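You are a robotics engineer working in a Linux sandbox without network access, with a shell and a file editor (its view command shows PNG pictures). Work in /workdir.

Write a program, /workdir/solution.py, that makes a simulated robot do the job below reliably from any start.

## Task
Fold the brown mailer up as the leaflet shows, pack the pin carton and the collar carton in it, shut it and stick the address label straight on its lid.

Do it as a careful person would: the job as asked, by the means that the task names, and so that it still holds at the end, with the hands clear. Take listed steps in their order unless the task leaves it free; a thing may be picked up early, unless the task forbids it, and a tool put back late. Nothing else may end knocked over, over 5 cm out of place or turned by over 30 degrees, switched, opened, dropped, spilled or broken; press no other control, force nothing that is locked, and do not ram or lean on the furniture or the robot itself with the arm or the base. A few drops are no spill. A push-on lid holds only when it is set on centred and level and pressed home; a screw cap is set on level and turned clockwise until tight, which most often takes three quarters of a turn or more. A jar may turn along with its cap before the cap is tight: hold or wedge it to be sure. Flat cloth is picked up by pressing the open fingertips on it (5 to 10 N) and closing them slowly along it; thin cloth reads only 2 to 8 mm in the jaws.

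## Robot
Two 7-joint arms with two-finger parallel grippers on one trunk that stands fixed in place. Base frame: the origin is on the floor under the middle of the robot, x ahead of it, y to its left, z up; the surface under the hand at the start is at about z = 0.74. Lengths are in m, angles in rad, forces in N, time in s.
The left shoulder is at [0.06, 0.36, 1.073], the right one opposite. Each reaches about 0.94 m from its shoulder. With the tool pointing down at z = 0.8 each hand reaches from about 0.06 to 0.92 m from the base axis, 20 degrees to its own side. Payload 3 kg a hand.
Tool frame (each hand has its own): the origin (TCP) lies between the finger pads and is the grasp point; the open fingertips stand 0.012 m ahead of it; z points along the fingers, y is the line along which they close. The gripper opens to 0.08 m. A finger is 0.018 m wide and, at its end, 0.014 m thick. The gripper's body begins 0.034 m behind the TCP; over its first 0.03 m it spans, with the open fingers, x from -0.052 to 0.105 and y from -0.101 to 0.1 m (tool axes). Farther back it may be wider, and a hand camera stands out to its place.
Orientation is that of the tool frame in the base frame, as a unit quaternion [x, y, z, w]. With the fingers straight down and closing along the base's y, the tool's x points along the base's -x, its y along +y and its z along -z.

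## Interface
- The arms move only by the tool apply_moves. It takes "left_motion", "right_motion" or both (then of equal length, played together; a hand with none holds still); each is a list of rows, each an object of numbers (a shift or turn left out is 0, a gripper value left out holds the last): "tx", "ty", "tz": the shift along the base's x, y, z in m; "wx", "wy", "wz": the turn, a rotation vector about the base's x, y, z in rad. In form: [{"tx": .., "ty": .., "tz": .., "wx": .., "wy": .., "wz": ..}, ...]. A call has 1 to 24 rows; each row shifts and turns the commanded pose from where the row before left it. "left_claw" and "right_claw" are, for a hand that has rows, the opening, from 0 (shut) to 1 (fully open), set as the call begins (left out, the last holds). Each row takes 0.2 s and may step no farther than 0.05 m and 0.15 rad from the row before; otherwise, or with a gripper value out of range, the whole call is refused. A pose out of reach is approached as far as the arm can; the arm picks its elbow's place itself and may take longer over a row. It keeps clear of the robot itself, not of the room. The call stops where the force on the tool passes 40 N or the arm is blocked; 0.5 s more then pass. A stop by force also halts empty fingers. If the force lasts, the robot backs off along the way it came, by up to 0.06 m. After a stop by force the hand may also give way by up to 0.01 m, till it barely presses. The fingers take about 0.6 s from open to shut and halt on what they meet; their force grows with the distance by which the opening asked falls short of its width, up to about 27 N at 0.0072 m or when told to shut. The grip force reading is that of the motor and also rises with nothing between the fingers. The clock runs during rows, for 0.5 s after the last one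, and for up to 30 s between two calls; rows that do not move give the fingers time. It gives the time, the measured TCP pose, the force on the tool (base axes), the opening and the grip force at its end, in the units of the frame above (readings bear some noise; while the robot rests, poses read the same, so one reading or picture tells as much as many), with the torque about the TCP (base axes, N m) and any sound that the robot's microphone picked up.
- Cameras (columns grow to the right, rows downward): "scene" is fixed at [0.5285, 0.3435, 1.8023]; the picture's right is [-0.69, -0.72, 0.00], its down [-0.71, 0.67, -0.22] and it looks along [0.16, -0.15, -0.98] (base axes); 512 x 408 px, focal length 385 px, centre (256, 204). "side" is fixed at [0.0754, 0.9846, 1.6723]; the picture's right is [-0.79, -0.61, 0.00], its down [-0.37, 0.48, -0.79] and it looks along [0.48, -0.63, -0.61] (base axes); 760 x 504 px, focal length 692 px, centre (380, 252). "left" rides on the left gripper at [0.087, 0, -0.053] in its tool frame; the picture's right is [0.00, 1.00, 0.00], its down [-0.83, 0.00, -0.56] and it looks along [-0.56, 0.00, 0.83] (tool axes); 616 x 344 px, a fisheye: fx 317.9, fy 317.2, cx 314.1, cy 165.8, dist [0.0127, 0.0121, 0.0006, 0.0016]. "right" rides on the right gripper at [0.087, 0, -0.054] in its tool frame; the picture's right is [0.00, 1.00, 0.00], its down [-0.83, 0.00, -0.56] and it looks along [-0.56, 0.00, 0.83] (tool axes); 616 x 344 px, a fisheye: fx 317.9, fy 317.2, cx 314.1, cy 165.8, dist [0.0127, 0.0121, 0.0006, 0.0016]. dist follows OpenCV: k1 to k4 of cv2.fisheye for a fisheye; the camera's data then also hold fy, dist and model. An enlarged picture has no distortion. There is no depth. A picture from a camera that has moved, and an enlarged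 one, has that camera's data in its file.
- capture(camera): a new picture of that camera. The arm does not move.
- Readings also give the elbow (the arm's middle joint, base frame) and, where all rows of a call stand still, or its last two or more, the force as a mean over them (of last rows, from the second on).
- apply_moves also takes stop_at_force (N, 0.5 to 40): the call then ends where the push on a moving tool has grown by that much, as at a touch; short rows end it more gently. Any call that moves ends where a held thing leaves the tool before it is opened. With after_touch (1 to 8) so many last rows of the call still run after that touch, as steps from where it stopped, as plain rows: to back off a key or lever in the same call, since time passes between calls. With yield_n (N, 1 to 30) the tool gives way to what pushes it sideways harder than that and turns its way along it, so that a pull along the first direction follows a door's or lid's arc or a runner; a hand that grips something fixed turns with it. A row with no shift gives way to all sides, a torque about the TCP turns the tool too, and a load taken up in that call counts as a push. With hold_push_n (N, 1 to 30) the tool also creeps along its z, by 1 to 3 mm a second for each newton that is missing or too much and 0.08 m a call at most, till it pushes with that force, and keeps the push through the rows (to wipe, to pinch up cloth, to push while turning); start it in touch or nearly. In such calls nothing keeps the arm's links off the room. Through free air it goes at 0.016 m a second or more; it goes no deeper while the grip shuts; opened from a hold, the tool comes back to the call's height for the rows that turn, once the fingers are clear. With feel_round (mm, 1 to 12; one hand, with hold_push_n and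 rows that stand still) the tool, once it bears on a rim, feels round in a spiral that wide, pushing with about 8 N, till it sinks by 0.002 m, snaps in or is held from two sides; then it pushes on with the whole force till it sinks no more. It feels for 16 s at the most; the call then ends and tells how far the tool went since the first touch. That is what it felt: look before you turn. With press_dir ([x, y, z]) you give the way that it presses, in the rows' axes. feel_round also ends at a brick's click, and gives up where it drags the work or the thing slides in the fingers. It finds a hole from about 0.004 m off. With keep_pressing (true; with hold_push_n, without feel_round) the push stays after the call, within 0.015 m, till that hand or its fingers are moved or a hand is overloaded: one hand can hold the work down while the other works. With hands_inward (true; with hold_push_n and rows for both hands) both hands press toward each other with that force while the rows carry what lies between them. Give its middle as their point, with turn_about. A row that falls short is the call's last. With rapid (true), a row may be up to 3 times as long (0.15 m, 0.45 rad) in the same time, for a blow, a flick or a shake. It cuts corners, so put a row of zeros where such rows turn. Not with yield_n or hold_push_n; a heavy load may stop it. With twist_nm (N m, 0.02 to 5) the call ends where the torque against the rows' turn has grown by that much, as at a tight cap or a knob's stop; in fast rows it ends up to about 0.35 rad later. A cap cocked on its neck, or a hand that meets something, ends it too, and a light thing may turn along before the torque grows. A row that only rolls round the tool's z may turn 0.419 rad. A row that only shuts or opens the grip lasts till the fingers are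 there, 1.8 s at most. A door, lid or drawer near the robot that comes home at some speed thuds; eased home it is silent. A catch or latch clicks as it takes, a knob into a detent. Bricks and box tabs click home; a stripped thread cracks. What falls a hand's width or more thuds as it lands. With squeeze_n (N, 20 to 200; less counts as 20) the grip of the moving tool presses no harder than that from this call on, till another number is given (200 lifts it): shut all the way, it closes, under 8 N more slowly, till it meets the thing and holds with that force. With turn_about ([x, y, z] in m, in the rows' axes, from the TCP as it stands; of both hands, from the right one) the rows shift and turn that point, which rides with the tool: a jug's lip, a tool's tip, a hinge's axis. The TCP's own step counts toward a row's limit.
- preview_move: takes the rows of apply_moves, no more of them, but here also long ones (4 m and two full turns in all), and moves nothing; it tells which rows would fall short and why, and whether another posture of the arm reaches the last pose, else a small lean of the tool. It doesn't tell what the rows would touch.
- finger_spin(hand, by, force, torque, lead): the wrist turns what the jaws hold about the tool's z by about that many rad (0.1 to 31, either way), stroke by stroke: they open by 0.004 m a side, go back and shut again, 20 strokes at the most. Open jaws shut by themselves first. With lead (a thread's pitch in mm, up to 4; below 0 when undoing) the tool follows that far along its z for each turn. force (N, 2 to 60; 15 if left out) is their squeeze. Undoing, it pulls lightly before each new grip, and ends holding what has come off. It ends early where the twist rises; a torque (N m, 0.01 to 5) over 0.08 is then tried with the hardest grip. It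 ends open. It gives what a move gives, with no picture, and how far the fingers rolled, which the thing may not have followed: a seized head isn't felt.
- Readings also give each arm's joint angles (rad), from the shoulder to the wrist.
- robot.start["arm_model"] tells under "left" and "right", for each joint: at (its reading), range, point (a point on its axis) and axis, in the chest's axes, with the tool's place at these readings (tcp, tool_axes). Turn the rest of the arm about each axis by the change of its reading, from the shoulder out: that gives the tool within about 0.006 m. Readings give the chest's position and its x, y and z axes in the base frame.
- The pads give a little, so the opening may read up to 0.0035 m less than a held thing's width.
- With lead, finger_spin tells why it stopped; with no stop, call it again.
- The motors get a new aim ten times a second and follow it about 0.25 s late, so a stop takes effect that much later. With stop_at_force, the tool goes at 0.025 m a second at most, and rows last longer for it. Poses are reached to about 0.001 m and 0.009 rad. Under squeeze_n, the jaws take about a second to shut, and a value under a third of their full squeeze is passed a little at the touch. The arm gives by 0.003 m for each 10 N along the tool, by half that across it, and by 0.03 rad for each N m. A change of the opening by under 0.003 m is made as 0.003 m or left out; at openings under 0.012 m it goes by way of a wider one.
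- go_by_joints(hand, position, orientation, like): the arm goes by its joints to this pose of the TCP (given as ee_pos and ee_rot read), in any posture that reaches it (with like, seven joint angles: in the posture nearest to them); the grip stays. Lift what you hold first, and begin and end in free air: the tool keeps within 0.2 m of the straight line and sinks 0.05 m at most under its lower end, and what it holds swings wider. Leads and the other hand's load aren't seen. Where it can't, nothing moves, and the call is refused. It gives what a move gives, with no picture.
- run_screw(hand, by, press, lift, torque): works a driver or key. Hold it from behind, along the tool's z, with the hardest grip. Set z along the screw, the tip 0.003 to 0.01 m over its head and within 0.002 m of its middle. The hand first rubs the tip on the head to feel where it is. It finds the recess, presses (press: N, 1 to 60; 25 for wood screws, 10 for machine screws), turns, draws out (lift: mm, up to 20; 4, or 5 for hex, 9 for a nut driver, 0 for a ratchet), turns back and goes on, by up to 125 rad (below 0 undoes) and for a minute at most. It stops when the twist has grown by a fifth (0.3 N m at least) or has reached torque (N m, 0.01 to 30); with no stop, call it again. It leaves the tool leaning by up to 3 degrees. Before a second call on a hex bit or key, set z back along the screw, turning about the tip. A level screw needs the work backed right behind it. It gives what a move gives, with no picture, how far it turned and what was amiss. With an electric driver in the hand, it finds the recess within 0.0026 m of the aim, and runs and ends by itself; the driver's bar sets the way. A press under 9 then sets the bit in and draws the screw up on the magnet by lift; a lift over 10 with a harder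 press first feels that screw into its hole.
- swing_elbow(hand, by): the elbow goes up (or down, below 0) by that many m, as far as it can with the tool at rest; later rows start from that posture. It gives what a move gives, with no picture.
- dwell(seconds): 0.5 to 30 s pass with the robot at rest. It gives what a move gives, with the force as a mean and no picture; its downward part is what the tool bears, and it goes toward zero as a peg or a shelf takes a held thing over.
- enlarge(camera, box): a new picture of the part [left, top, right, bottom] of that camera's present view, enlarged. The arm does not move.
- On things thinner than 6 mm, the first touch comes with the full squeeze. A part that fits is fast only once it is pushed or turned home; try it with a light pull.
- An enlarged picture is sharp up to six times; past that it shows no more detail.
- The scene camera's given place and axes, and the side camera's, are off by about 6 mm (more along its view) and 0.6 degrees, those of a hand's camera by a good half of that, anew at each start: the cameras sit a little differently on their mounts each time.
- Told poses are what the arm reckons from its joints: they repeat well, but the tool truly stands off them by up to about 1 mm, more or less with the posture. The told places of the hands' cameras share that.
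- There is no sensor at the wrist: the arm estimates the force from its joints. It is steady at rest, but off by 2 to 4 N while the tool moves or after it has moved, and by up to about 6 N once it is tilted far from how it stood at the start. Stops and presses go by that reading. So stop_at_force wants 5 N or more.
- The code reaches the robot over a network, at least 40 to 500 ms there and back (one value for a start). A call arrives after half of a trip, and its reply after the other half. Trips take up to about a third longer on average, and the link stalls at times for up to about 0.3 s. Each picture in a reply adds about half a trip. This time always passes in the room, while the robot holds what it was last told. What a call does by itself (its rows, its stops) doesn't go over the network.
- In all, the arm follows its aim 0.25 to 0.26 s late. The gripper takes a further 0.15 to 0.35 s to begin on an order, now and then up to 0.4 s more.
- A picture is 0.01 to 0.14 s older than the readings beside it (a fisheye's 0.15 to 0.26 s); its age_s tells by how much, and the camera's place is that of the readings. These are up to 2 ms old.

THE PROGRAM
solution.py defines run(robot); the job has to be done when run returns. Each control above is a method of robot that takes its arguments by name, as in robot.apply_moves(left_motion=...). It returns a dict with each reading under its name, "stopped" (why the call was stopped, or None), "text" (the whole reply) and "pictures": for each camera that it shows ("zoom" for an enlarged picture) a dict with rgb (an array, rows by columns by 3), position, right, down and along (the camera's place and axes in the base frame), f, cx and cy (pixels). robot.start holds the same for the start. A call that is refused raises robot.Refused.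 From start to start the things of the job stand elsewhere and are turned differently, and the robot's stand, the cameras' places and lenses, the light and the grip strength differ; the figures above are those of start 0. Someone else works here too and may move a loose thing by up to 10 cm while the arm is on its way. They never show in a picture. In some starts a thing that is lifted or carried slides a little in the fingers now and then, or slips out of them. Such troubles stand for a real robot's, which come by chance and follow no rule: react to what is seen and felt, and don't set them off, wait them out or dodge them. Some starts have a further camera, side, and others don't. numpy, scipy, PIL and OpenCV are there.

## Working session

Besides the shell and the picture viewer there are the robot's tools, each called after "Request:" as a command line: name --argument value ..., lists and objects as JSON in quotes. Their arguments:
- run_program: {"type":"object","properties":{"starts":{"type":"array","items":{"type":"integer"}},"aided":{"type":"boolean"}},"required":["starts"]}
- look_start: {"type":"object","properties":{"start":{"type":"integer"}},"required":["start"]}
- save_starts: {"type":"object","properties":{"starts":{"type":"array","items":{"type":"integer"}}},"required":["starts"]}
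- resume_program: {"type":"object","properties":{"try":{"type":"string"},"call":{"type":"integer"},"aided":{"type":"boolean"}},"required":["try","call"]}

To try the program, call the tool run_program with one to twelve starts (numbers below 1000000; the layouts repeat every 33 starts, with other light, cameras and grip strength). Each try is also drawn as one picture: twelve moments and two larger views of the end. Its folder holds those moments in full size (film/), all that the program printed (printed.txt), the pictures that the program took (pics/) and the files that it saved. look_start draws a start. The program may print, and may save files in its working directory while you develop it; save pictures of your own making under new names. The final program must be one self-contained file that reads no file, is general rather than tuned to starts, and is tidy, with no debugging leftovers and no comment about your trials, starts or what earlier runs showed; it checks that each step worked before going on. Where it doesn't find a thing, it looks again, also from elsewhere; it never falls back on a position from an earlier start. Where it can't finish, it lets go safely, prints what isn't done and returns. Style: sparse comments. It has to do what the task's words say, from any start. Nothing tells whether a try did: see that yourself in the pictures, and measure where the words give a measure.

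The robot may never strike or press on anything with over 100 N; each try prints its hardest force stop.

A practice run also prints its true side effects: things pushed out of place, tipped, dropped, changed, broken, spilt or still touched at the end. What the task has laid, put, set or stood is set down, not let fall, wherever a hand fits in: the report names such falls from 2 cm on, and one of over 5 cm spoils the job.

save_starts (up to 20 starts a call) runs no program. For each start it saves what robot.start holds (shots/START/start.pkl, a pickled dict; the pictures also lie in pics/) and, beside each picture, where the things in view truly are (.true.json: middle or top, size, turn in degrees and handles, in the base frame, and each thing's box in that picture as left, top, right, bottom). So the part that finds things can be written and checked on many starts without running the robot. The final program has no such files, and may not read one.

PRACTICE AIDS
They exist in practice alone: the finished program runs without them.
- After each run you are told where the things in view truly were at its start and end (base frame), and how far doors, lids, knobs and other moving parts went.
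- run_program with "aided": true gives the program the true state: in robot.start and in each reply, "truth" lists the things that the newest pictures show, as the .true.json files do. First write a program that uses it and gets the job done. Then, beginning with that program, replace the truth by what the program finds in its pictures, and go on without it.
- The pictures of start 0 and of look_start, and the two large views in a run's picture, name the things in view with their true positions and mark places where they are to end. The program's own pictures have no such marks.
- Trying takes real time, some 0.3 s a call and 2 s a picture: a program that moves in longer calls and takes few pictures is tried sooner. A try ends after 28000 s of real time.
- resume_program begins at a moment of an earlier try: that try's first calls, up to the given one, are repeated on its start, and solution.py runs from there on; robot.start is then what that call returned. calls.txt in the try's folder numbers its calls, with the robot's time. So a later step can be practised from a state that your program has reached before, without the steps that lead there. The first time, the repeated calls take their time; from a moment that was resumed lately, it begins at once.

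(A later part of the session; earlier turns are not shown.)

```bash
cd /workdir && sed -n 1,400p src/e_steps.py
```

```text
SIDE_HAND = {1: "right", -1: "left"}
CAGE_REACH = 785
GRIP_AHEAD = 12
EDGE_PUSH, EDGE_STIFFNESS = 14.5, 2.4  # N, N/mm

# Inner corners of the blank: x, y and the way out of them. Two opposite ones hold it on all sides.
NOOK_PAIRS = [((s * 133, 53.5, s, 1), (-s * 133, -53.5, -s, -1)) for s in (1, -1)] + [
    ((s * 72.7, 209, s, 1), (-s * 133, -53.5, -s, -1)) for s in (1, -1)]


def in_nook(nook, place, camera, gap):
    """Where the shut fingers stand in a nook of the blank."""
    x, y, out_x, out_y = nook
    along, across = abs(cos(camera - place[2])), abs(sin(camera - place[2]))
    return frame_at(place).point([x + out_x * (9 * along + 14 * across + gap),
                                  y + out_y * (9 * across + 14 * along + gap), 0])


def off_line(points, a, b):
    """How far each point is from the stretch between a and b."""
    t = np.clip(((points - a) * (b - a)).sum(1) / ((b - a) ** 2).sum(1), 0, 1)
    return np.linalg.norm(points - a - t[:, None] * (b - a), axis=1)


def best_cage(arms, table, way, failed):
    """(merit, each hand's nook, bearing and lean, the part of the way) for the hold that takes the blank farthest."""
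    def merit(spare):
        spare = np.minimum.accumulate(spare)
        count = int((spare > 0).sum())
        return count + min(spare[count - 1], 50) / 10 * min(count / 12, 1), count

    def hold(shoulder, nook):
        options, inward = [], way[:, 2] + math.degrees(math.atan2(-nook[3], -nook[2]))
        for camera, lean in itertools.product(range(90, 271, 30), (0, 20)):
            tips = np.array([in_nook(nook, place, camera, 4)[:2] for place in way])
            wrists = tips + 3.2 * lean * np.array([cos(camera), sin(camera)])
            spare = np.minimum(CAGE_REACH - np.linalg.norm(wrists - shoulder, axis=1),
                               table.clearance(HAND_RIM + lean, np.c_[tips, np.full(len(tips), camera)]))
            if lean:  # only over the card, which would else ride up the fingers
                spare *= abs(wrap(camera - inward)) < 65
            value = merit(spare)[0] - abs(camera - 180) / 50 - lean / 13
            options.append((value, (nook, camera, lean), tips, wrists, spare))
        return max(options, key=lambda option: option[0])[1:]

    best, shoulders = (0, None, way[:1]), [1000 * arms.chains[hand].points[0][:2] for hand in HANDS]
    for nooks in NOOK_PAIRS + [pair[::-1] for pair in NOOK_PAIRS]:
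        holds, tips, (left, right), spares = zip(*map(hold, shoulders, nooks))
        apart = np.minimum(off_line(left, shoulders[1], right), off_line(right, shoulders[0], left)) - 185
        value, count = merit(np.min([*spares, apart, (left - right)[:, 1] / 4], 0))
        overhang = table.edge + 10 - min(tip[0, 0] for tip in tips)
        value = (value - min(count / 3, 4) * (overhang > 0)) / 4 ** failed.count(nooks)
        if count > 1 and overhang < 70 and value > best[0]:
            best = value, dict(zip(HANDS, holds)), way[:count]
    return best


def next_slide(arms, table, blank, goal, failed):
    """The holds and the way of the next slide: towards the goal or, where the arms can't go on, a step aside."""
    def onward(start):
        way = table.route(FLAT_BLANK, 42, start, goal)
        merit, holds, part = best_cage(arms, table, way, failed)
        return merit + 20 * (len(part) == len(way)), holds, part

    options = [onward(blank)]
    if options[0][0] < 5:
        for bearing in range(0, 360, 45):
            way = place_of(blank) + np.outer(np.arange(0, 80, 12), [cos(bearing), sin(bearing), 0])
            _, holds, part = best_cage(arms, table, way, failed)
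            end = frame_at(part[-1])
            if holds and table.clearance(rim(FLAT_BLANK), part[-1]) > 0 and end.point([0, 42, 0])[0] > table.edge + 75:
                options.append((onward(end)[0] - 3, holds, part))
    _, holds, way = max(options, key=lambda option: option[0])
    if holds is None:
        raise Failed("the hands find no hold on the blank")
    return holds, way


def slide_blank(arms, holds, way, edge, unmoved):
    def pose(hand, place, gap, z):
        nook, camera, lean = holds[hand]
        x, y, _ = in_nook(nook, place, camera, gap)
        return WORLD.pose([x + 9 * cos(camera), y + 9 * sin(camera), z], hand_rot(camera, lean), TIP_BEHIND)

    for hand in HANDS:
        arms.ready(hand, [pose(hand, way[0], 6, TABLE_Z + 80)] + [pose(hand, p, 2, TABLE_Z) for p in way[::4]])
        arms.go(hand, pose(hand, way[0], 6, TABLE_Z + 80), jaws=0, rest=1)
    unmoved()
    level = {}
    for hand in sorted(HANDS, key=lambda hand: -arms.at(hand)[0]):
        if not arms.move({hand: pose(hand, way[0], 6, TABLE_Z + 8)}, speed=25, rest=1, stop_at_force=12):
            raise Mishap(f"the {hand} hand met something")
        if level and arms.at(hand)[0] < edge + 10:
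            level[hand] = level[OTHER[hand]] + 0.2
        else:
            arms.touch_down(hand, 14, TABLE_Z)
            level[hand] = arms.at(hand, TIP_BEHIND)[2] + 1.3
        arms.go(hand, pose(hand, way[0], 6, level[hand]))
    unmoved()
    arms.move({hand: pose(hand, way[0], 1.5, level[hand]) for hand in HANDS}, speed=20)
    if arms.move({hand: [pose(hand, place, 1.5, level[hand]) for place in way] for hand in HANDS},
                 speed=25, stop_at_force=10):
        arms.move({hand: pose(hand, way[-1], 5, level[hand] + 1) for hand in HANDS}, speed=20)
    arms.move({hand: arms.shifted(hand, [0, 0, 100]) for hand in HANDS}, speed=100)


def hold_down(arms, hand, pose_at, force, opening, unmoved):
    """Presses the blank to the table; pose_at(z) is the hand's pose at that height."""
    arms.ready(hand, [pose_at(130), pose_at(3)])
    arms.go(hand, pose_at(130), jaws=opening, rest=1)
    unmoved()
    arms.go(hand, pose_at(9), rest=1)
    arms.touch_down(hand, 12, TABLE_Z + 3)
    unmoved()
    arms.press(hand, force)


def lift_edge(arms, hand, hinge, end, height, pose_at, top=42):
    """Raises a flat panel by friction on its cut edge, which lies at this height, then gets the fingertips under it.

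    pose_at(out, z, lean) is the pose with the fingertips' edge that far out from the box's middle.
    """
    def on_arc(beyond, a):
        r = end - hinge + beyond
        return pose_at(hinge + r * cos(a), level + r * sin(a), 0)

    def under(a, lean, depth, overlap):
        r = end - hinge - overlap
        return pose_at(hinge + r * cos(a) - depth * sin(lean), 1.5 + r * sin(a) - depth * cos(lean), lean)

    if height > 37:
        arms.go(hand, [pose_at(end + 45, 100, 30), pose_at(end + 30, 28, 30)], speed=100)
        return
    arms.go(hand, pose_at(end + 6, 7, 0), speed=100, rest=1)
    arms.touch_down(hand, 13, TABLE_Z)
    level = arms.at(hand)[2] - TABLE_Z + 0.3
    arms.go(hand, [on_arc(3, 0), on_arc(-6.5, 0)], speed=10, rest=3)
    dbg_force(arms, hand)
    push = arms.force(hand) @ (on_arc(1, 0)[0] - on_arc(0, 0)[0])
    bite = 6.5 + np.clip((EDGE_PUSH - push) / EDGE_STIFFNESS, 0, 4)
    arms.go(hand, [on_arc(-bite, a) for a in np.linspace(0, top, 7)], speed=15, rest=3)
    dbg_force(arms, hand, f"edge {level:.1f} bite {bite:.1f}")
    arms.go(hand, [on_arc(19, top), pose_at(end + 9, 25, 15), under(12, 12, 7, -7)], speed=50)
    arms.go(hand, [under(12, 12, 7, 4.5), under(20, 25, 9, 4.5), under(30, 30, 12, 3.5), under(38, 30, 15, 2.5)],
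            speed=20)


def overfold(arms, hand, behind, first, peak):
    """Card springs back, so a wall is pushed far past upright and held there."""
    arms.go(hand, [behind(a) for a in range(first, 141, 10)], speed=40)
    arms.go(hand, [behind(a) for a in np.linspace(144, peak, 4)], speed=15)
    arms.wait(4)
    arms.go(hand, [behind(a) for a in range(150, 69, -10)], speed=40)


def fold_front(arms, box, unmoved):
    def pose_at(out, z, lean):
        return box.pose([0, -out, z], hand_rot(-90, lean), TIP_AHEAD)

    def behind(a):
        lean = np.interp(a, [30, 60, 90, 150], [30, 45, 50, 37])
        return pose_at(HALF_Y + 50 * cos(a) + 1.5 * sin(a), 1.5 + 50 * sin(a) - 1.5 * cos(a), lean)

    hold_down(arms, "left", lambda z: box.pose([0, 32, z], hand_rot(90, 33), TIP_BEHIND), 24, 60, unmoved)
    arms.ready("right", [pose_at(125, 100, 0), pose_at(125, 0, 0), behind(40), behind(90), behind(156)])
    arms.go("right", pose_at(125, 100, 0), jaws=48)
    lift_edge(arms, "right", HALF_Y, FRONT_Y, box.height("front"), pose_at)
    overfold(arms, "right", behind, 40, 156)
    arms.go("right", [pose_at(100, 60, 40), pose_at(110, 130, 0)])
    arms.rise("left", 100)


def fold_back(arms, box, unmoved):
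    """The tuck and the lid are lifted first; the fingers then pass under them to the back wall."""
    def pose_at(out, z, lean):
        return box.pose([0, out, z], hand_rot(90, lean), TIP_AHEAD)

    def behind(a):
        lean = np.interp(a, [90, 150], [50, 35])
        return pose_at(HALF_Y + 52 * cos(a) + 1.5 * sin(a), 1.5 + 52 * sin(a) - 1.5 * cos(a), lean)

    arc = (14, 194, 35), (30, 186, 40), (45, 187, 45), (58, 192, 45), (70, 198, 45), (82, 203, 45)
    swing = [pose_at(HALF_Y + r * cos(a), r * sin(a), lean) for a, r, lean in arc]
    round_under = [pose_at(*p) for p in ((150, 185, 45), (215, 160, 45), (250, 110, 45), (240, 35, 42), (185, 34, 42),
                                         (120, 38, 44), (95, 44, 46), (72, 50, 49))]
    hold_down(arms, "right", lambda z: box.pose([-156, 0, z], hand_rot(180, 30), TIP_BEHIND), 30, 70, unmoved)
    arms.ready("left", [pose_at(280, 100, 0), pose_at(280, 0, 0)] + swing + round_under + [behind(156)])
    arms.go("left", pose_at(280, 100, 0) if box.height("tuck") < 37 else pose_at(340, 130, 0), jaws=40)
    lift_edge(arms, "left", TUCK_Y, END_Y, box.height("tuck"), pose_at, 52)
    arms.go("left", swing, speed=60)
    arms.wait(3)
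    arms.go("left", round_under, speed=60)
    overfold(arms, "left", behind, 80, 153)
    arms.go("left", [pose_at(170, 70, 45), pose_at(200, 150, 0)])
    arms.rise("right", 100)


def wall_pinch(box, s, z, lean, ahead=0):
    return box.pose([s * 52, -HALF_Y - 1 - ahead, z], hand_rot(90 - 90 * s, lean))


def pinch_wall(arms, hand, way_in, pose, thickness, unmoved, then=()):
    arms.ready(hand, [*way_in, pose, *then])
    arms.go(hand, way_in, speed=120, jaws=38, rest=1)
    if not arms.move({hand: pose}, speed=25, rest=1, stop_at_force=9):
        raise Mishap("the fingers met the wall's top")
    unmoved()
    if not thickness - 3 < arms.pinch(hand) < thickness + 4:
        raise Mishap("the fingers missed the wall")


def hold_front(arms, box, s, unmoved, lean=35, then=()):
    """Takes the front wall from its end on side s. The hand comes from the front, under the overhanging tuck."""
    way_in = [wall_pinch(box, s, z, lean, ahead) for z, ahead in ((130, 35), (84, 35), (82, 0))]
    pinch_wall(arms, SIDE_HAND[s], way_in, wall_pinch(box, s, 48, lean), 4, unmoved, then)


def leave_wall(arms, box, hand, away=((0, 0, 34), (0, -35, 42))):
    arms.open(hand, 34)
    arms.go(hand, [arms.shifted(hand, box.rot.apply(step)) for step in away], speed=120)


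def drag_box(arms, box, way, unmoved):
    path = [wall_pinch(frame_at(place), -1, 48.5, 0) for place in way]
    hold_front(arms, box, -1, unmoved, 0, path[::4])
    arms.go("left", path, speed=60, spin=25, rest=2)
    leave_wall(arms, frame_at(way[-1]), "left")


def start_back_ear(arms, box, s):
    """Pushes the back ear out from under the lid's wing, where an upright hand can't get at it."""
    def pose(out, y, z=28):
        return box.pose([s * out, y, z], hand_rot(90 - 90 * s, 40, 90 - 105 * s), TIP_AHEAD)

    hand = SIDE_HAND[s]
    arms.ready(hand, [pose(190, 36, 130), pose(114, 36), pose(104, -6)])
    arms.go(hand, pose(190, 36, 130), jaws=80)
    arms.go(hand, [pose(150, 36), pose(114, 36)], speed=80)
    arms.go(hand, pose(114, 20), speed=30)
    arms.go(hand, [pose(112, 8), pose(104, -8), pose(98, -12)], speed=30, jaws=40)
    arms.wait(3)
    arms.go(hand, [pose(112, 5), pose(150, 5), pose(190, 0, 130)], speed=80)


def fold_ear(arms, box, s, end):
    """end is 1 for the back ear and -1 for the front ear."""
    def behind(a):
        lean = np.interp(a, [25, 60, 90], [28, 22, 16]) if end > 0 else 0
        off = 1.5 + 7 * abs(sin(a)) + 9 * abs(cos(a))
        tip = [s * (EAR_X + 37 * cos(a) + off * sin(a)), end * (HALF_Y + 1 - 37 * sin(a) + off * cos(a)), 28 + 4 * end]
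        return box.pose(tip, hand_rot(-90, lean), (0, s * 47, 12))

    def beside(a, out, y, z):
        p, q = behind(a)
        return p + box.rot.apply([s * out, y, z]), q

    hand = SIDE_HAND[s]
    first, peak = (25, 155) if end > 0 else (-35, 147)
    arms.ready(hand, [beside(first, 30, -20, 100)] + [behind(a) for a in (first, 60, 100, peak)])
    arms.go(hand, beside(first, 30, -20, 100), jaws=80)
    arms.go(hand, [beside(first, 25 * (end > 0), 0, 0), behind(first)], speed=80)
    arms.go(hand, [behind(a) for a in np.linspace(first, peak, 14)], speed=40)
    arms.wait(4)
    arms.go(hand, [behind(a) for a in range(peak - 15, 59, -15)], speed=50)
    arms.go(hand, beside(60, 30, -20 * (end > 0), 110))


def fold_ears(arms, box, s, unmoved):
    hold_front(arms, box, -s, unmoved)
    start_back_ear(arms, box, s)
    fold_ear(arms, box, s, 1)
    fold_ear(arms, box, s, -1)
    leave_wall(arms, box, SIDE_HAND[-s])


def raise_side(arms, box, s, unmoved):
    def pose_at(out, z, lean):
        return box.pose([s * out, -60, z], hand_rot(90 - 90 * s, lean), TIP_AHEAD)

    def behind(a):
        return pose_at(HALF_X + 116 * cos(a), 1.5 + 116 * sin(a), np.interp(a, [20, 50], [33, 45]))

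    hand, holder = SIDE_HAND[s], SIDE_HAND[-s]
    hold_front(arms, box, -s, unmoved)
    if box.folds.get(("outer", s), 90) < 8:  # the wall fell back: an ear that stands out blocks it
        for end in (1, -1):
            fold_ear(arms, box, s, end)
    arms.press(holder, 20)
    arms.ready(hand, [pose_at(230, 100, 0), pose_at(230, 5, 0), pose_at(205, 25, 30), behind(60), behind(105)])
    arms.go(hand, pose_at(230, 100, 0), jaws=64)
    lift_edge(arms, hand, INNER_X - 2, END_X, box.height(("inner", s)), pose_at)
    arms.go(hand, [behind(a) for a in np.linspace(20, 104, 9)], speed=60)
    arms.wait(3)
    arms.go(hand, [behind(a) for a in (90, 75, 60, 45)] + [pose_at(215, 110, 40)], speed=70)
    leave_wall(arms, box, holder)


def square_back(arms, box, s):
    """Draws the back wall upright by the tuck, so that its ear lies fully inside the side wall."""
    def pose(y, z):
        return box.pose([s * 50, y, z], hand_rot(90 - 90 * s, 22))

    hand = SIDE_HAND[s]
    arms.ready(hand, [pose(68, 250), pose(-8, 195)])
    arms.go(hand, [pose(68, 250), pose(68, 195)], jaws=80, speed=100)
    arms.go(hand, pose(-8, 195), speed=60, rest=3)
    arms.go(hand, pose(45, 195), speed=25)
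    arms.go(hand, pose(45, 260))


def astride(box, s, inner, z, opening):
    """The jaws across side wall s, with the inner pad this far from the box's middle."""
    return box.pose([s * (inner + opening / 2), -8, z], hand_rot(-90))


def tip_side(arms, box, s):
    def behind(a):
        return astride(box, s, 85 - 36 * sin(a) + np.interp(a, [70, 90], [15.5, 0]), 68 + 36 * cos(a), 80)

    hand = SIDE_HAND[s]
    arms.ready(hand, [astride(box, s, 200, 200, 80), behind(90), astride(box, s, 80, 24, 10)])
    arms.go(hand, [astride(box, s, 200, 200, 80), astride(box, s, 200, 95, 80)], jaws=80)
    arms.go(hand, [astride(box, s, 150, 104, 80), behind(0)], speed=50)
    arms.go(hand, [behind(a) for a in range(15, 91, 15)], speed=30)


def regain_side(arms, box, s):
    """For a side that has sprung back half rolled: one finger sets it upright, the other comes down on top."""
    def pose(out, z, opening, lean):
        return box.pose([s * out, -8, z], hand_rot(-90, lean, 90 - 90 * s), (0, -s * opening / 2, 12))

    hand = SIDE_HAND[s]
    arms.ready(hand, [pose(200, 150, 80, 35), pose(165, 33, 80, 35), astride(box, s, 80, 24, 10)])
    arms.go(hand, [pose(200, 150, 80, 35), pose(165, 33, 80, 35)], speed=100, jaws=80)
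    arms.go(hand, [pose(120, 38, 80, 35), pose(91, 46, 80, 35)], speed=30)
    arms.go(hand, pose(91, 46, 54, 35), jaws=54, rest=3)
    arms.go(hand, pose(94, 46, 54, 8), spin=15)


def roll_side(arms, box, s, lean_back, unmoved):
    """Rolls the upright side over the ears and down into the box."""
    hand, holder, half_rolled = SIDE_HAND[s], SIDE_HAND[-s], ("top", s) in box.folds
    hold_front(arms, box, -s, unmoved)
    arms.press(holder, 20)
    if lean_back:
        square_back(arms, box, s)
    (regain_side if half_rolled else tip_side)(arms, box, s)
    leave_wall(arms, box, holder, [(-s * 80, 0, 100)])
    for inner, z, opening in ((50, 66, 52), (52, 45, 52), (56, 30, 40), (68, 24, 24))[half_rolled:]:
        arms.go(hand, astride(box, s, inner, z, opening), speed=25, jaws=opening)
    seat_tab(arms, box, s)


def seat_tab(arms, box, s):
    """Squeezes the two layers together and pushes the inner one down until its tab clicks into the slot."""
    hand, clicks = SIDE_HAND[s], arms.clicks
    arms.go(hand, astride(box, s, 72, 26, 19), speed=25, jaws=19, rest=1)
    for force in (31, 35, 40, 40):
        arms.go(hand, astride(box, s, 77.8, 26, 14), speed=20, jaws=14, rest=3, squeeze_n=200)
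        arms.go(hand, astride(box, s, 80, 26, 10), speed=20, jaws=0, rest=7)
        for _ in range(4):
            if arms.width(hand) > 11.5:
                arms.wait(2)
        arms.pinch(hand)
        for z in (17, 12, 8, 5, 2, -1, -4):
            through = arms.move({hand: astride(box, s, 80, z, 10)}, speed=10, rest=2)
            note(f"   seat {z} {arms.force(hand)[2]:.0f} {arms.at(hand)[2] - TABLE_Z:.1f} w{arms.width(hand):.1f}")
            if arms.clicks > clicks or not through or arms.force(hand)[2] > force:
                break
        if arms.clicks > clicks:
            break
    arms.go(hand, astride(box, s, 65, 14, 40), speed=20, jaws=40, rest=2)
    arms.go(hand, astride(box, s, 65, 130, 40))


def fold_wing(arms, box, s, unmoved):
    def radius(a):
        return np.interp(a, [90, 150], [36, 30])

    def behind(a, opening, r=None):
        r = r or radius(a)
        y = HALF_Y + 1 - r * sin(a) + 1.5 * cos(a) + np.interp(a, [70, 110], [14, 0]) + opening / 2
        return box.pose([s * (WING_X + r * cos(a) + 5.5 * sin(a)), y, 112], hand_rot(90 - 90 * s, 65))

    hand, holder = SIDE_HAND[s], SIDE_HAND[-s]
    *way_in, pose = [box.pose([-s * 84.8, y, z], hand_rot(-90, 32)) for y, z in ((-65, 115), (-35, 73), (-27, 51))]
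    pinch_wall(arms, holder, way_in, pose, 9, unmoved)
    arms.press(holder, 15)
    p, q = behind(-15, 70, 100)
    over = p + [0, 0, 60], q
    arms.ready(hand, [over, behind(-15, 70), behind(90, 70), behind(160, 20)])
    arms.go(hand, over, jaws=70)
    arms.go(hand, behind(-25, 70), speed=100)
    arms.go(hand, [behind(a, 70) for a in range(-10, 111, 15)], speed=40)
    for a in (125, 140, 150, 160):
        opening = radius(a) * sin(a) + (13 if a < 145 else 5)
        arms.go(hand, behind(a, opening), speed=30, jaws=opening, rest=2)
    arms.wait(4)
    arms.go(hand, behind(130, 45), speed=30, jaws=45)
```

```bash
cd /workdir && sed -n 44,64p runs/075_start2/printed.txt | cut -c1-260; echo; sed -n 36,76p runs/075_start11/printed.txt | cut -c1-220
```

```text
While trying to pack the pin carton: INJECTED drop at -140.
[505]   look t=1184 at [568.  27. -91.] err [-1.2 -1.7  0.1] misfit [1282] bw=89 fw=90 lbe=89 lfe=89 liw=96 llw=90 low=90 lwt=83 rbe=89 rfe=89 riw=88 row=90 rwt=91 tf=20
[508] inside 0.00 0.000
[516]    unmoved [238.   0.]
[527]   look t=1230 at [ 564. -106.  -91.] err [-1.3  0.8  0.1] misfit [1367] bw=89 fw=90 lbe=89 lfe=90 liw=96 llw=84 low=90 lwt=83 rbe=89 rfe=89 riw=88 row=90 rwt=91 tf=20
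[536] slid? 0.99 0 0
While trying to pack the pin carton: the pin carton isn't held straight.
[551]   look t=1277 at [ 563. -174. -103.] err [-1.3  0.1  0.5] misfit [1476] bw=90 fw=90 lbe=89 lfe=89 liw=90 llw=90 low=90 lwt=90 rbe=89 rfe=89 riw=88 row=90 rwt=91 tf=20
[554] inside 0.00 0.000
[566] slid? 0.91 0 0
While trying to pack the pin carton: the pin carton isn't held straight.
[581]   look t=1338 at [ 549. -239. -114.] err [-1.7  0.5  0.6] misfit [1094] bw=90 fw=90 lbe=89 lfe=89 liw=90 llw=90 low=90 lwt=90 rbe=89 rfe=89 riw=88 row=90 rwt=91 tf=20
[584] inside 0.00 0.000
[596] slid? 0.94 0 0
While trying to pack the pin carton: the pin carton isn't held straight.
[611]   look t=1398 at [ 525. -298. -127.] err [-0.2  1.5 -0.3] misfit [413] bw=90 fw=90 lbe=89 lfe=89 liw=89 llw=90 low=90 lwt=90 rbe=89 rfe=89 riw=88 row=90 rwt=91 tf=20
While trying to pack the pin carton: the left arm can't reach its work.
[617]   look t=1406 at [ 525. -299. -127.] err [-0.3  1.4 -0.3] misfit [475] bw=90 fw=90 lbe=89 lfe=89 liw=89 llw=90 low=90 lwt=90 rbe=89 rfe=89 riw=88 row=90 rwt=91 tf=20
While trying to pack the pin carton: the left arm can't reach its work.
Stopped: couldn't pack the pin carton. Not done: pack the cartons, shut the mailer, stick the label on.
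[618] end address label [-238.  148.   75.] yaw 66.0 tilt 0

While trying to pack the pin carton: INJECTED drop at -70.
[441]   look t=1003 at [545.  26. -87.] err [-2.1 -0.7 -0.4] misfit [0] bw=89 fw=90 lbe=89 lfe=89 liw=88 low=90 lwt=91 rbe=89 rfe=89 riw=88 row=90 rwt=92 tf=20
[444] inside 0.32 0.000
[447] inside 0.32 0.000
[453]   look t=1021 at [545.  26. -87.] err [-2.1 -0.9 -0.4] misfit [0] bw=89 fw=90 lbe=89 lfe=89 liw=88 low=90 lwt=91 rbe=89 rfe=89 riw=88 row=90 rwt=92 tf=20
[456] inside 0.32 0.000
[469] slid? 0.91 0 0
[478] inside 0.61 0.088
[484]   look t=1079 at [545.  26. -87.] err [-2.1 -1.1 -0.4] misfit [0] bw=89 fw=90 lbe=89 lfe=89 liw=88 low=90 lwt=91 rbe=89 rfe=89 riw=88 row=90 rwt=91 tf=20
[506] fold a wing in
[514]   look t=1142 at [545.  25. -87.] err [-2.2 -0.7 -0.4] misfit [0, 1552] bw=89 fw=90 lbe=89 lfe=89 liw=87 low=90 lwt=92 rbe=89 rfe=89 riw=88 rlw=92 row=90 rwt=91 tf=20
[536] fold a wing in
[544]   look t=1208 at [544.  26. -87.] err [-2.1 -0.1  0.1] misfit [0, 1195] bw=90 fw=90 lbe=89 lfe=89 liw=87 llw=94 low=90 lwt=92 rbe=89 rfe=89 riw=89 rlw=92 row=90 rwt=90 tf=20
[553] fold the tuck
[560]   look t=1239 at [544.  25. -87.] err [-2.  -0.7  0.2] misfit [0, 1266] bw=90 fw=90 lbe=89 lfe=89 liw=87 llw=94 low=90 lwt=92 rbe=89 rfe=89 riw=89 rlw=92 row=90 rwt=90 tf=48
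[575] lid at 76.4 [ 0.4  9.2 34.4]
While trying to shut the lid: the lid isn't down.
[578] shut the lid
[585]   look t=1287 at [541.  25. -87.] err [-1.9 -1.2  0.3] misfit [0, 2401, 3180, 299, 4490] bw=91 fw=90 lbe=90 lfe=89 liw=88 llw=94 low=90 lwt=92 lid=80 rbe=89 rfe=89 riw=90 rlw=92 row=90 rwt=90 tf=98
[592] lid at 77.2 [-2.4 10.1 34.9]
While trying to shut the lid: the lid isn't down.
[595] shut the lid
[602]   look t=1332 at [541.  24. -87.] err [-1.8 -0.8 -0.6] misfit [0, 2371, 3117, 322, 0] bw=91 fw=90 lbe=90 lfe=89 liw=88 llw=94 low=90 lwt=92 lid=81 rbe=89 rfe=89 riw=90 rlw=92 row=90 rwt=90 tf=98
[608]   STOPPED ['_spy_go'] stopped in row 5 (left hand): the force on the tool passed its limit at 40 N (the readings are from after the 
While trying to shut the lid: the left hand was stopped.
[610] shut the lid
[617]   look t=1371 at [541.  24. -87.] err [-1.7 -0.9 -0.6] misfit [0, 2348, 3033, 375, 0] bw=89 fw=90 lbe=89 lfe=89 liw=88 llw=94 low=90 lwt=92 lid=82 rbe=89 rfe=89 riw=90 rlw=92 row=90 rwt=90 tf=96
[623]   STOPPED ['_spy_go'] stopped in row 5 (left hand): the force on the tool passed its limit at 41 N (the readings are from after the 
While trying to shut the lid: the left hand was stopped.
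[625] shut the lid
[632]   look t=1408 at [541.  24. -87.] err [-1.6 -1.  -0.6] misfit [0, 2345, 3095, 372, 0] bw=89 fw=90 lbe=89 lfe=89 liw=88 llw=94 low=90 lwt=92 lid=82 rbe=89 rfe=89 riw=90 rlw=92 row=90 rwt=90 tf=96
[638]   STOPPED ['_spy_go'] stopped in row 5 (left hand): the force on the tool passed its limit at 42 N (the readings are from after the 
While trying to shut the lid: the left hand was stopped.
[640] shut the lid
[647]   look t=1448 at [541.  24. -87.] err [-1.5 -1.1 -0.5] misfit [0, 2328, 3043, 375, 0] bw=89 fw=90 lbe=89 lfe=89 liw=88 llw=94 low=90 lwt=92 lid=82 rbe=89 rfe=89 riw=90 rlw=92 row=90 rwt=90 tf=96
[653]   STOPPED ['_spy_go'] stopped in row 5 (left hand): the force on the tool passed its limit at 41 N (the readings are from after the 
While trying to shut the lid: the left hand was stopped.
[655] shut the lid
[662]   look t=1489 at [542.  24. -87.] err [-1.4 -1.2 -0.5] misfit [0, 2347, 3120, 384, 0] bw=89 fw=90 lbe=89 lfe=89 liw=88 llw=94 low=90 lwt=92 lid=82 rbe=89 rfe=89 riw=90 rlw=92 row=90 rwt=90 tf=96
Stopped: couldn't shut the lid. Not done: shut the mailer, stick the label on.
[663] end address label [277. 218.  75.] yaw 23.0 tilt 0
```

View /workdir/runs/075_start2/film.png

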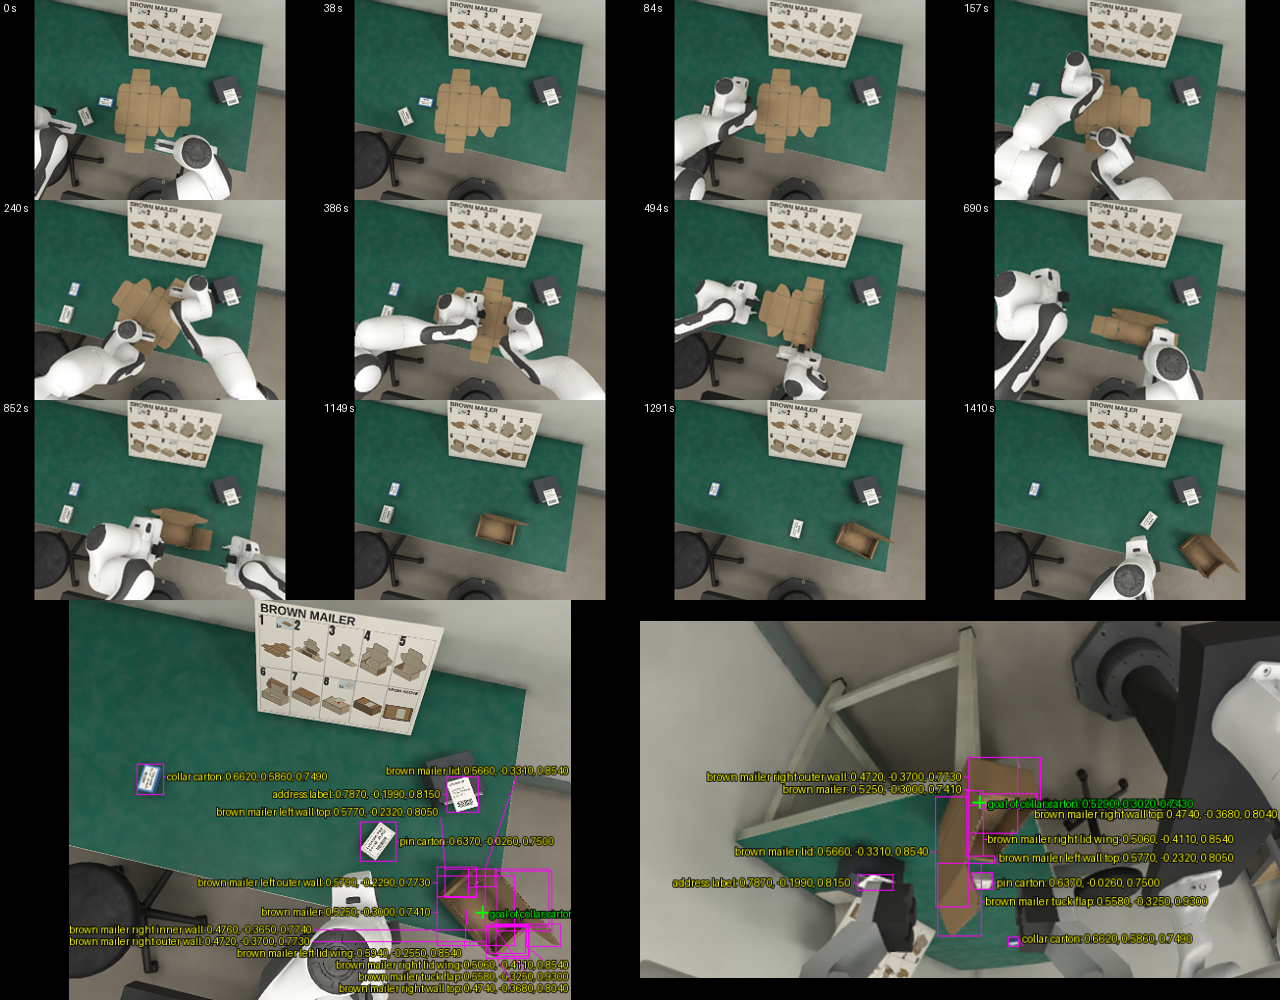

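```bash
cd /workdir && sed -n 400,650p src/e_steps.py; sed -n 500,560p runs/075_start2/calls.txt | cut -c1-130 | grep -v 'capture\|enlarge' | head -5; ls runs/075_start2/pics | tail -40 | tr '\n' ' '
```

```text
    arms.go(hand, behind(130, 45), speed=30, jaws=45)
    arms.go(hand, [behind(a, 70) for a in (110, 85, 70)], speed=50, jaws=70)
    arms.go(hand, arms.shifted(hand, box.rot.apply([s * 80, 0, 60])))
    leave_wall(arms, box, holder, [(0, -8, 24), (0, -38, 64)])


def ridge(lid):
    """(y, z) of the crease between the lid and the tuck."""
    return np.array([HALF_Y + 0.5 - (TUCK_Y - LID_Y) * sin(lid), HEIGHT + (TUCK_Y - LID_Y) * cos(lid)])


def over_lid(box, y, z):
    return box.pose([0, y, z], hand_rot(180))


def fold_tuck(arms, box, unmoved):
    """The palm bears on the tuck's edge, so the lid stays upright."""
    def palm_on_edge(tuck, above=0):
        lid = np.interp(tuck, [17, 85], [0, 5])
        y, z = ridge(lid) + (END_Y - TUCK_Y - 2) * np.array([-sin(lid + tuck), cos(lid + tuck)])
        return over_lid(box, y + 26, z + 1.5 * sin(lid + tuck) - 46 + above)

    arms.ready("left", [palm_on_edge(17, 70), palm_on_edge(85)])
    arms.go("left", palm_on_edge(17, 70), jaws=80, rest=1)
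    unmoved()
    arms.go("left", palm_on_edge(17, 10), speed=100, rest=1)
    arms.go("left", [palm_on_edge(a) for a in np.linspace(17, 85, 12)], speed=25)
    arms.wait(4)
    arms.go("left", [palm_on_edge(a) for a in (70, 55, 40)], speed=50)
    arms.rise("left", 60)


def shut_lid(arms, box, unmoved):
    """The fingers straddle the ridge: one swings the lid down, the other keeps the tuck bent past the front wall."""
    def roof(lid, opening):
        front = 66 - lid
        depth = (opening - 1.5 / cos(front) - 1.5 / cos(lid)) / (sin(front) / cos(front) + sin(lid) / cos(lid))
        y, z = ridge(lid)
        return y + (depth * sin(lid) + 1.5) / cos(lid) - opening / 2, z - depth

    # Each stage: the lid's angle at its end, the opening and the way.
    stages = [(15, 60, [ridge(0) + [3, -7]]), (15, 42, [ridge(0) + [-6, -7]])]
    stages += [(high, opening, [roof(a, opening) for a in np.linspace(low, high, 6)])
               for low, high, opening in ((3, 30, 38), (34, 42, 44), (45, 50, 52), (53, 74, 60))]
    stages += [(80, 60, [(-30, 76)]), (80, 44, [(-36, 72)]), (180, 32, [(-42, 68)]), (180, 32, [(-42, 58)])]
    stages = [stage for stage in stages if stage[0] > box.folds.get("lid", 0)]
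    _, opening, ((y, z), *_) = stages[0]
    arms.ready("left", [over_lid(box, y, z + 67), over_lid(box, *roof(30, 38)), over_lid(box, -42, 58)])
    arms.go("left", over_lid(box, y, z + 67), jaws=opening, rest=2)
    unmoved()
    for angle, opening, way in stages:
        arms.go("left", [over_lid(box, *p) for p in way], speed=30 if angle < 80 else 15, rest=int(len(way) == 1),
                jaws=opening)
    arms.wait(5)
    height = arms.at("left")[2] - TABLE_Z
    note(f"lid at {height:.1f} {arms.force('left')}")
    arms.go("left", over_lid(box, -42, 90), speed=20)
    if height > HEIGHT + 2.5:
        raise Mishap("the lid isn't down")


def carton_grip(carton, z, lean=0, along=GRIP_AHEAD):
    """The jaws across the carton, with the camera over its +x end."""
    return carton.pose([along, 0, z], hand_rot(0, lean))


def hold_on(arms, carton):
    """The carton's frame, turned to suit the left hand, and the least lean with which that hand reaches it."""
    for lean in (0, 14, -14, 26, -26, 32, -38):
        for yaw in sorted((carton.yaw, carton.yaw + 180), key=lambda yaw: -cos(yaw - 130)):
            frame = Frame(*carton.origin, 105 + wrap(yaw - 105))
            if arms.reaches("left", [carton_grip(frame, 90, lean, 30), carton_grip(frame, 10, lean)]):
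                return frame, lean
    raise Failed("a carton is out of reach")


def carry_path(start, goal, lean):
    count = 2 + int(abs(goal.yaw - start.yaw) / 30)
    return [carton_grip(frame_at(place), 42, lean) for place in np.linspace(place_of(start), place_of(goal), count)]


def take_carton(arms, name, carton, goal, look):
    """Pinches the carton's top half. Gives the way, low over the table, to the goal, and the hand's lean."""
    carton, lean = hold_on(arms, carton)
    over = carton_grip(carton, 90, lean, 30)
    arms.ready("left", [over, carton_grip(carton, 10, lean)] + carry_path(carton, goal, lean))
    arms.go("left", over, jaws=80, rest=2)
    seen = spot_carton(look(), name, carton)
    if seen is None or np.linalg.norm(seen.origin - carton.origin) > 30:
        raise Mishap(f"the {name} isn't where it was")
    carton = Frame(*seen.origin, carton.yaw + wrap(2 * (seen.yaw - carton.yaw)) / 2)
    arms.go("left", carton_grip(carton, 40, lean), speed=100, jaws=CARTONS[name][1] + 18, rest=1)
    if not arms.move({"left": carton_grip(carton, 10, lean)}, speed=25, rest=1, stop_at_force=9):
        raise Mishap(f"the fingers met the {name}'s top")
    if abs(arms.pinch("left") - CARTONS[name][1]) > 5:
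        raise Mishap(f"the fingers missed the {name}")
    arms.laden.add("left")
    return carry_path(carton, goal, lean), lean


def let_carton_go(arms, name):
    if abs(arms.width("left") - CARTONS[name][1]) > 5:
        raise Mishap(f"the {name} slipped out")
    arms.open("left", CARTONS[name][1] + 10)
    arms.rise("left", 60)


def set_down(arms, name, way, spot, lean):
    arms.go("left", way, speed=120)
    arms.move({"left": carton_grip(spot, 10, lean)}, speed=25, rest=1, stop_at_force=9)
    let_carton_go(arms, name)


def park_carton(arms, name, carton, spot, look):
    way, lean = take_carton(arms, name, carton, spot, look)
    set_down(arms, name, way, spot, lean)


def pack_carton(arms, name, carton, box, x, look):
    """The carton goes in across the box, as deep as the palm lets it, and back, out of the tuck's way."""
    def pose(x, y, z):
        return box.pose([x, y - GRIP_AHEAD, z], hand_rot(-90, 3))

    beside = Frame(*box.point([-230, -8, 0]), 180 + wrap(box.yaw + 90))
    way, lean = take_carton(arms, name, carton, beside, look)
    if not lean:
        before, pinched = look(), arms.pose("left")
        over = [way[-1], pose(-200, -8, 42), pose(-200, -8, 92), pose(x, -5, 92)]
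        arms.go("left", way + over, speed=120, rest=2)
        if not has_slid(before, look(), pinched):
            arms.go("left", [pose(x, 1, 85), pose(x, 1, 76)], speed=50)
            arms.move({"left": [pose(x, 1, 30), pose(x, 4, 22)]}, speed=25, rest=1, stop_at_force=9)
            if arms.at("left")[2] < TABLE_Z + 34:
                let_carton_go(arms, name)
                arms.go("left", pose(x, -33, 110))
                return
        way = [pose(x, 0, 92)] + over[::-1]
    set_down(arms, name, way, beside, lean)
    raise Mishap(f"the {name} isn't held straight")


def label_pitch(skew):
    return 30 + max(abs(skew) / 7, abs(skew) / 3 - 7)


def label_depth(skew):
    """How far the fingertips stay from the label's middle, where its glue begins."""
    return 24 + 9 * abs(sin(skew))


def label_path(frame, skew, flip, steps):
    """Poses of the hand lying down, jaws over and under the label; a step is (y, back along the fingers, z)."""
    q = rot("x", -label_pitch(skew)) * rot("z", skew) * hand_rot(180 * flip, 90, -90)
    return [frame.pose([back * sin(skew), y - label_depth(skew) - back * cos(skew), z], q) for y, back, z in steps]


def taking_path(label, skew, flip):
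    return label_path(label, skew, flip, ((0, 22, 130), (0, 24, 15), (0, 22, 2), (0, 0, 1), (3, 0, 22), (-6, 0, 70),
                                          (-10, 0, 130)))


def laying_path(lid, skew, flip, slope=None):
    """The label hangs from the fingers at this slope, so its far end lands first."""
    length, slope = label_depth(skew) + LABEL[1] / 2, slope or label_pitch(skew) + 4
    y, z = length * (1 - cos(slope)), length * sin(slope)
    return label_path(lid, skew, flip, ((-16, 0, 180), (y, 0, z + 10), (y, 0, z), (6.5, 0, 24), (3.5, 0, 15),
                                        (8, 0, 24), (8, 22, 28), (8, 47, 36), (8, 70, 70)))


def on_lid(box, x=0, y=0, yaw=0):
    return Frame(*box.point([LABEL_X + x, y, 63]), box.yaw + yaw)


def dab(box, y, z, lean=0, x=0):
    return on_lid(box).pose([x, y, z + 0.7 + 0.045 * y], hand_rot(90, lean), TIP_BEHIND if lean else TIP)


def holding_path(arms, box, hand):
    """The way in for the hand that holds the label's far end down."""
    return [dab(box, 50, 60, 25, -150 * arms.chains[hand].outward), dab(box, 50, 40, 25), dab(box, 33, 5, 25)]


def label_grip(arms, label, box, tried):
    """(hand, skew, flip): a hold, as straight as may be, with which one arm can both take the label and lay it."""
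    hands = [OTHER[hand] for hand in HANDS if arms.reaches(hand, holding_path(arms, box, hand))]
    best, grip = -1, None
    for skew, hand, flip in itertools.product((0, 15, -15, 30, -30, 42, -42, 52, -52), hands, (0, 1)):
        cost = abs(skew) / 400 + 0.1 * sum(earlier[:2] == (hand, skew) for earlier in tried)
        if best < 0.3 - cost:
            take = arms.chains[hand].postures(taking_path(label, skew, flip), True)
            lay = take and arms.chains[hand].postures(laying_path(on_lid(box), skew, flip), True)
            if lay:
                swing = np.abs(take[0][1] - lay[0][1]).max() > 2.5
                merit = min(take[0][0], lay[0][0], 0.3) - cost - 0.12 * swing
                if merit > best:
                    best, grip = merit, (hand, skew, flip)
    if grip is None:
        raise Failed("the arms find no hold on the label")
    return grip


def take_label(arms, label, hand, skew, flip, look):
    path, side = taking_path(label, skew, flip), arms.chains[OTHER[hand]].outward
    watching = [WORLD.pose([*(label.origin[:2] + [-60, 330 * side]), 1048], hand_rot(90 * side, 15))]
    for arm in HANDS[::-1]:
        arms.ready(arm, path if arm == hand else watching, level=arm == hand)
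    arms.go(hand, path[1:3], speed=100, jaws=30, rest=2)
    seen = look(OTHER[hand])
    note(f"label again {seen and place_of(seen) - place_of(label)}")
    if seen is not None and np.linalg.norm(seen.origin - label.origin) > 8:
        raise Mishap("the label isn't where it was")
    arms.go(hand, path[3], speed=40, rest=1)
    arms.pinch(hand)
    arms.laden.add(hand)
    arms.go(hand, path[4:], speed=25)


def carry_label(arms, box, hand, skew, flip):
    side = arms.chains[hand].outward
    watching = [box.pose([200 * side, 60, 308], hand_rot(90 - 90 * side))]
    for arm in HANDS:
        arms.ready(arm, laying_path(on_lid(box), skew, flip) if arm == hand else watching, level=arm == hand)


def lay_label(arms, box, hand, skew, flip, in_hand):
    """One hand lays the label's far end on the lid and lets go while the other holds that end down."""
    arms.go(hand, laying_path(on_lid(box), skew, flip)[:2], speed=100, rest=3)
    off = in_hand(Frame(*arms.at(hand), box.yaw), label_depth(skew), label_pitch(skew))
    if off is None:
        raise Failed("the label isn't in the fingers")
    path, holder = laying_path(on_lid(box, *-off[:3]), skew, flip, off[3]), OTHER[hand]
    way_in = holding_path(arms, box, holder)
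    arms.ready(holder, way_in)
    arms.go(holder, way_in[0], jaws=16)
    arms.go(hand, path[1:5], speed=15, rest=2)
    arms.go(holder, way_in, speed=100)
    arms.move({holder: dab(box, 33, -6, 25)}, speed=6, stop_at_force=6)
    arms.press(holder, 10)
    arms.laden.discard(hand)
    arms.go(hand, path[5], speed=20, jaws=16, rest=2)
    arms.go(hand, path[6:], speed=20)
    arms.rise(holder, 20)
    arms.go(holder, way_in[1::-1], speed=100)


def press_label(arms, box, hand):
    arms.ready(hand, [dab(box, 29, 0), dab(box, -30, 0)])
    for y in (29, 14, -1, -16, -30):
        arms.go(hand, [dab(box, y, 15), dab(box, y, 4)], speed=80, jaws=16)
        arms.move({hand: dab(box, y, -5)}, speed=8, rest=3)
        arms.go(hand, dab(box, y, 15), speed=60)
500 1181.0 s go_by_joints
501 1183.2 s go_by_joints
502 1184.4 s dwell
506 1192.0 s go_by_joints
507 1193.2 s dwell
608_left.json 608_left.png 611_scene.json 611_scene.png 614_left.json 614_left.png 618_left.json 618_left.png 620_left.json 620_left.png 633_zoom.json 633_zoom.png 634_left.json 634_left.png 635_right.json 635_right.png 638_left.json 638_left.png 641_scene.json 641_scene.png 644_left.json 644_left.png 648_left.json 648_left.png 650_left.json 650_left.png 663_zoom.json 663_zoom.png 664_left.json 664_left.png 665_right.json 665_right.png 669_zoom.json 669_zoom.png 670_left.json 670_left.png 671_right.json 671_right.png 672_scene.json 672_scene.png 
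```

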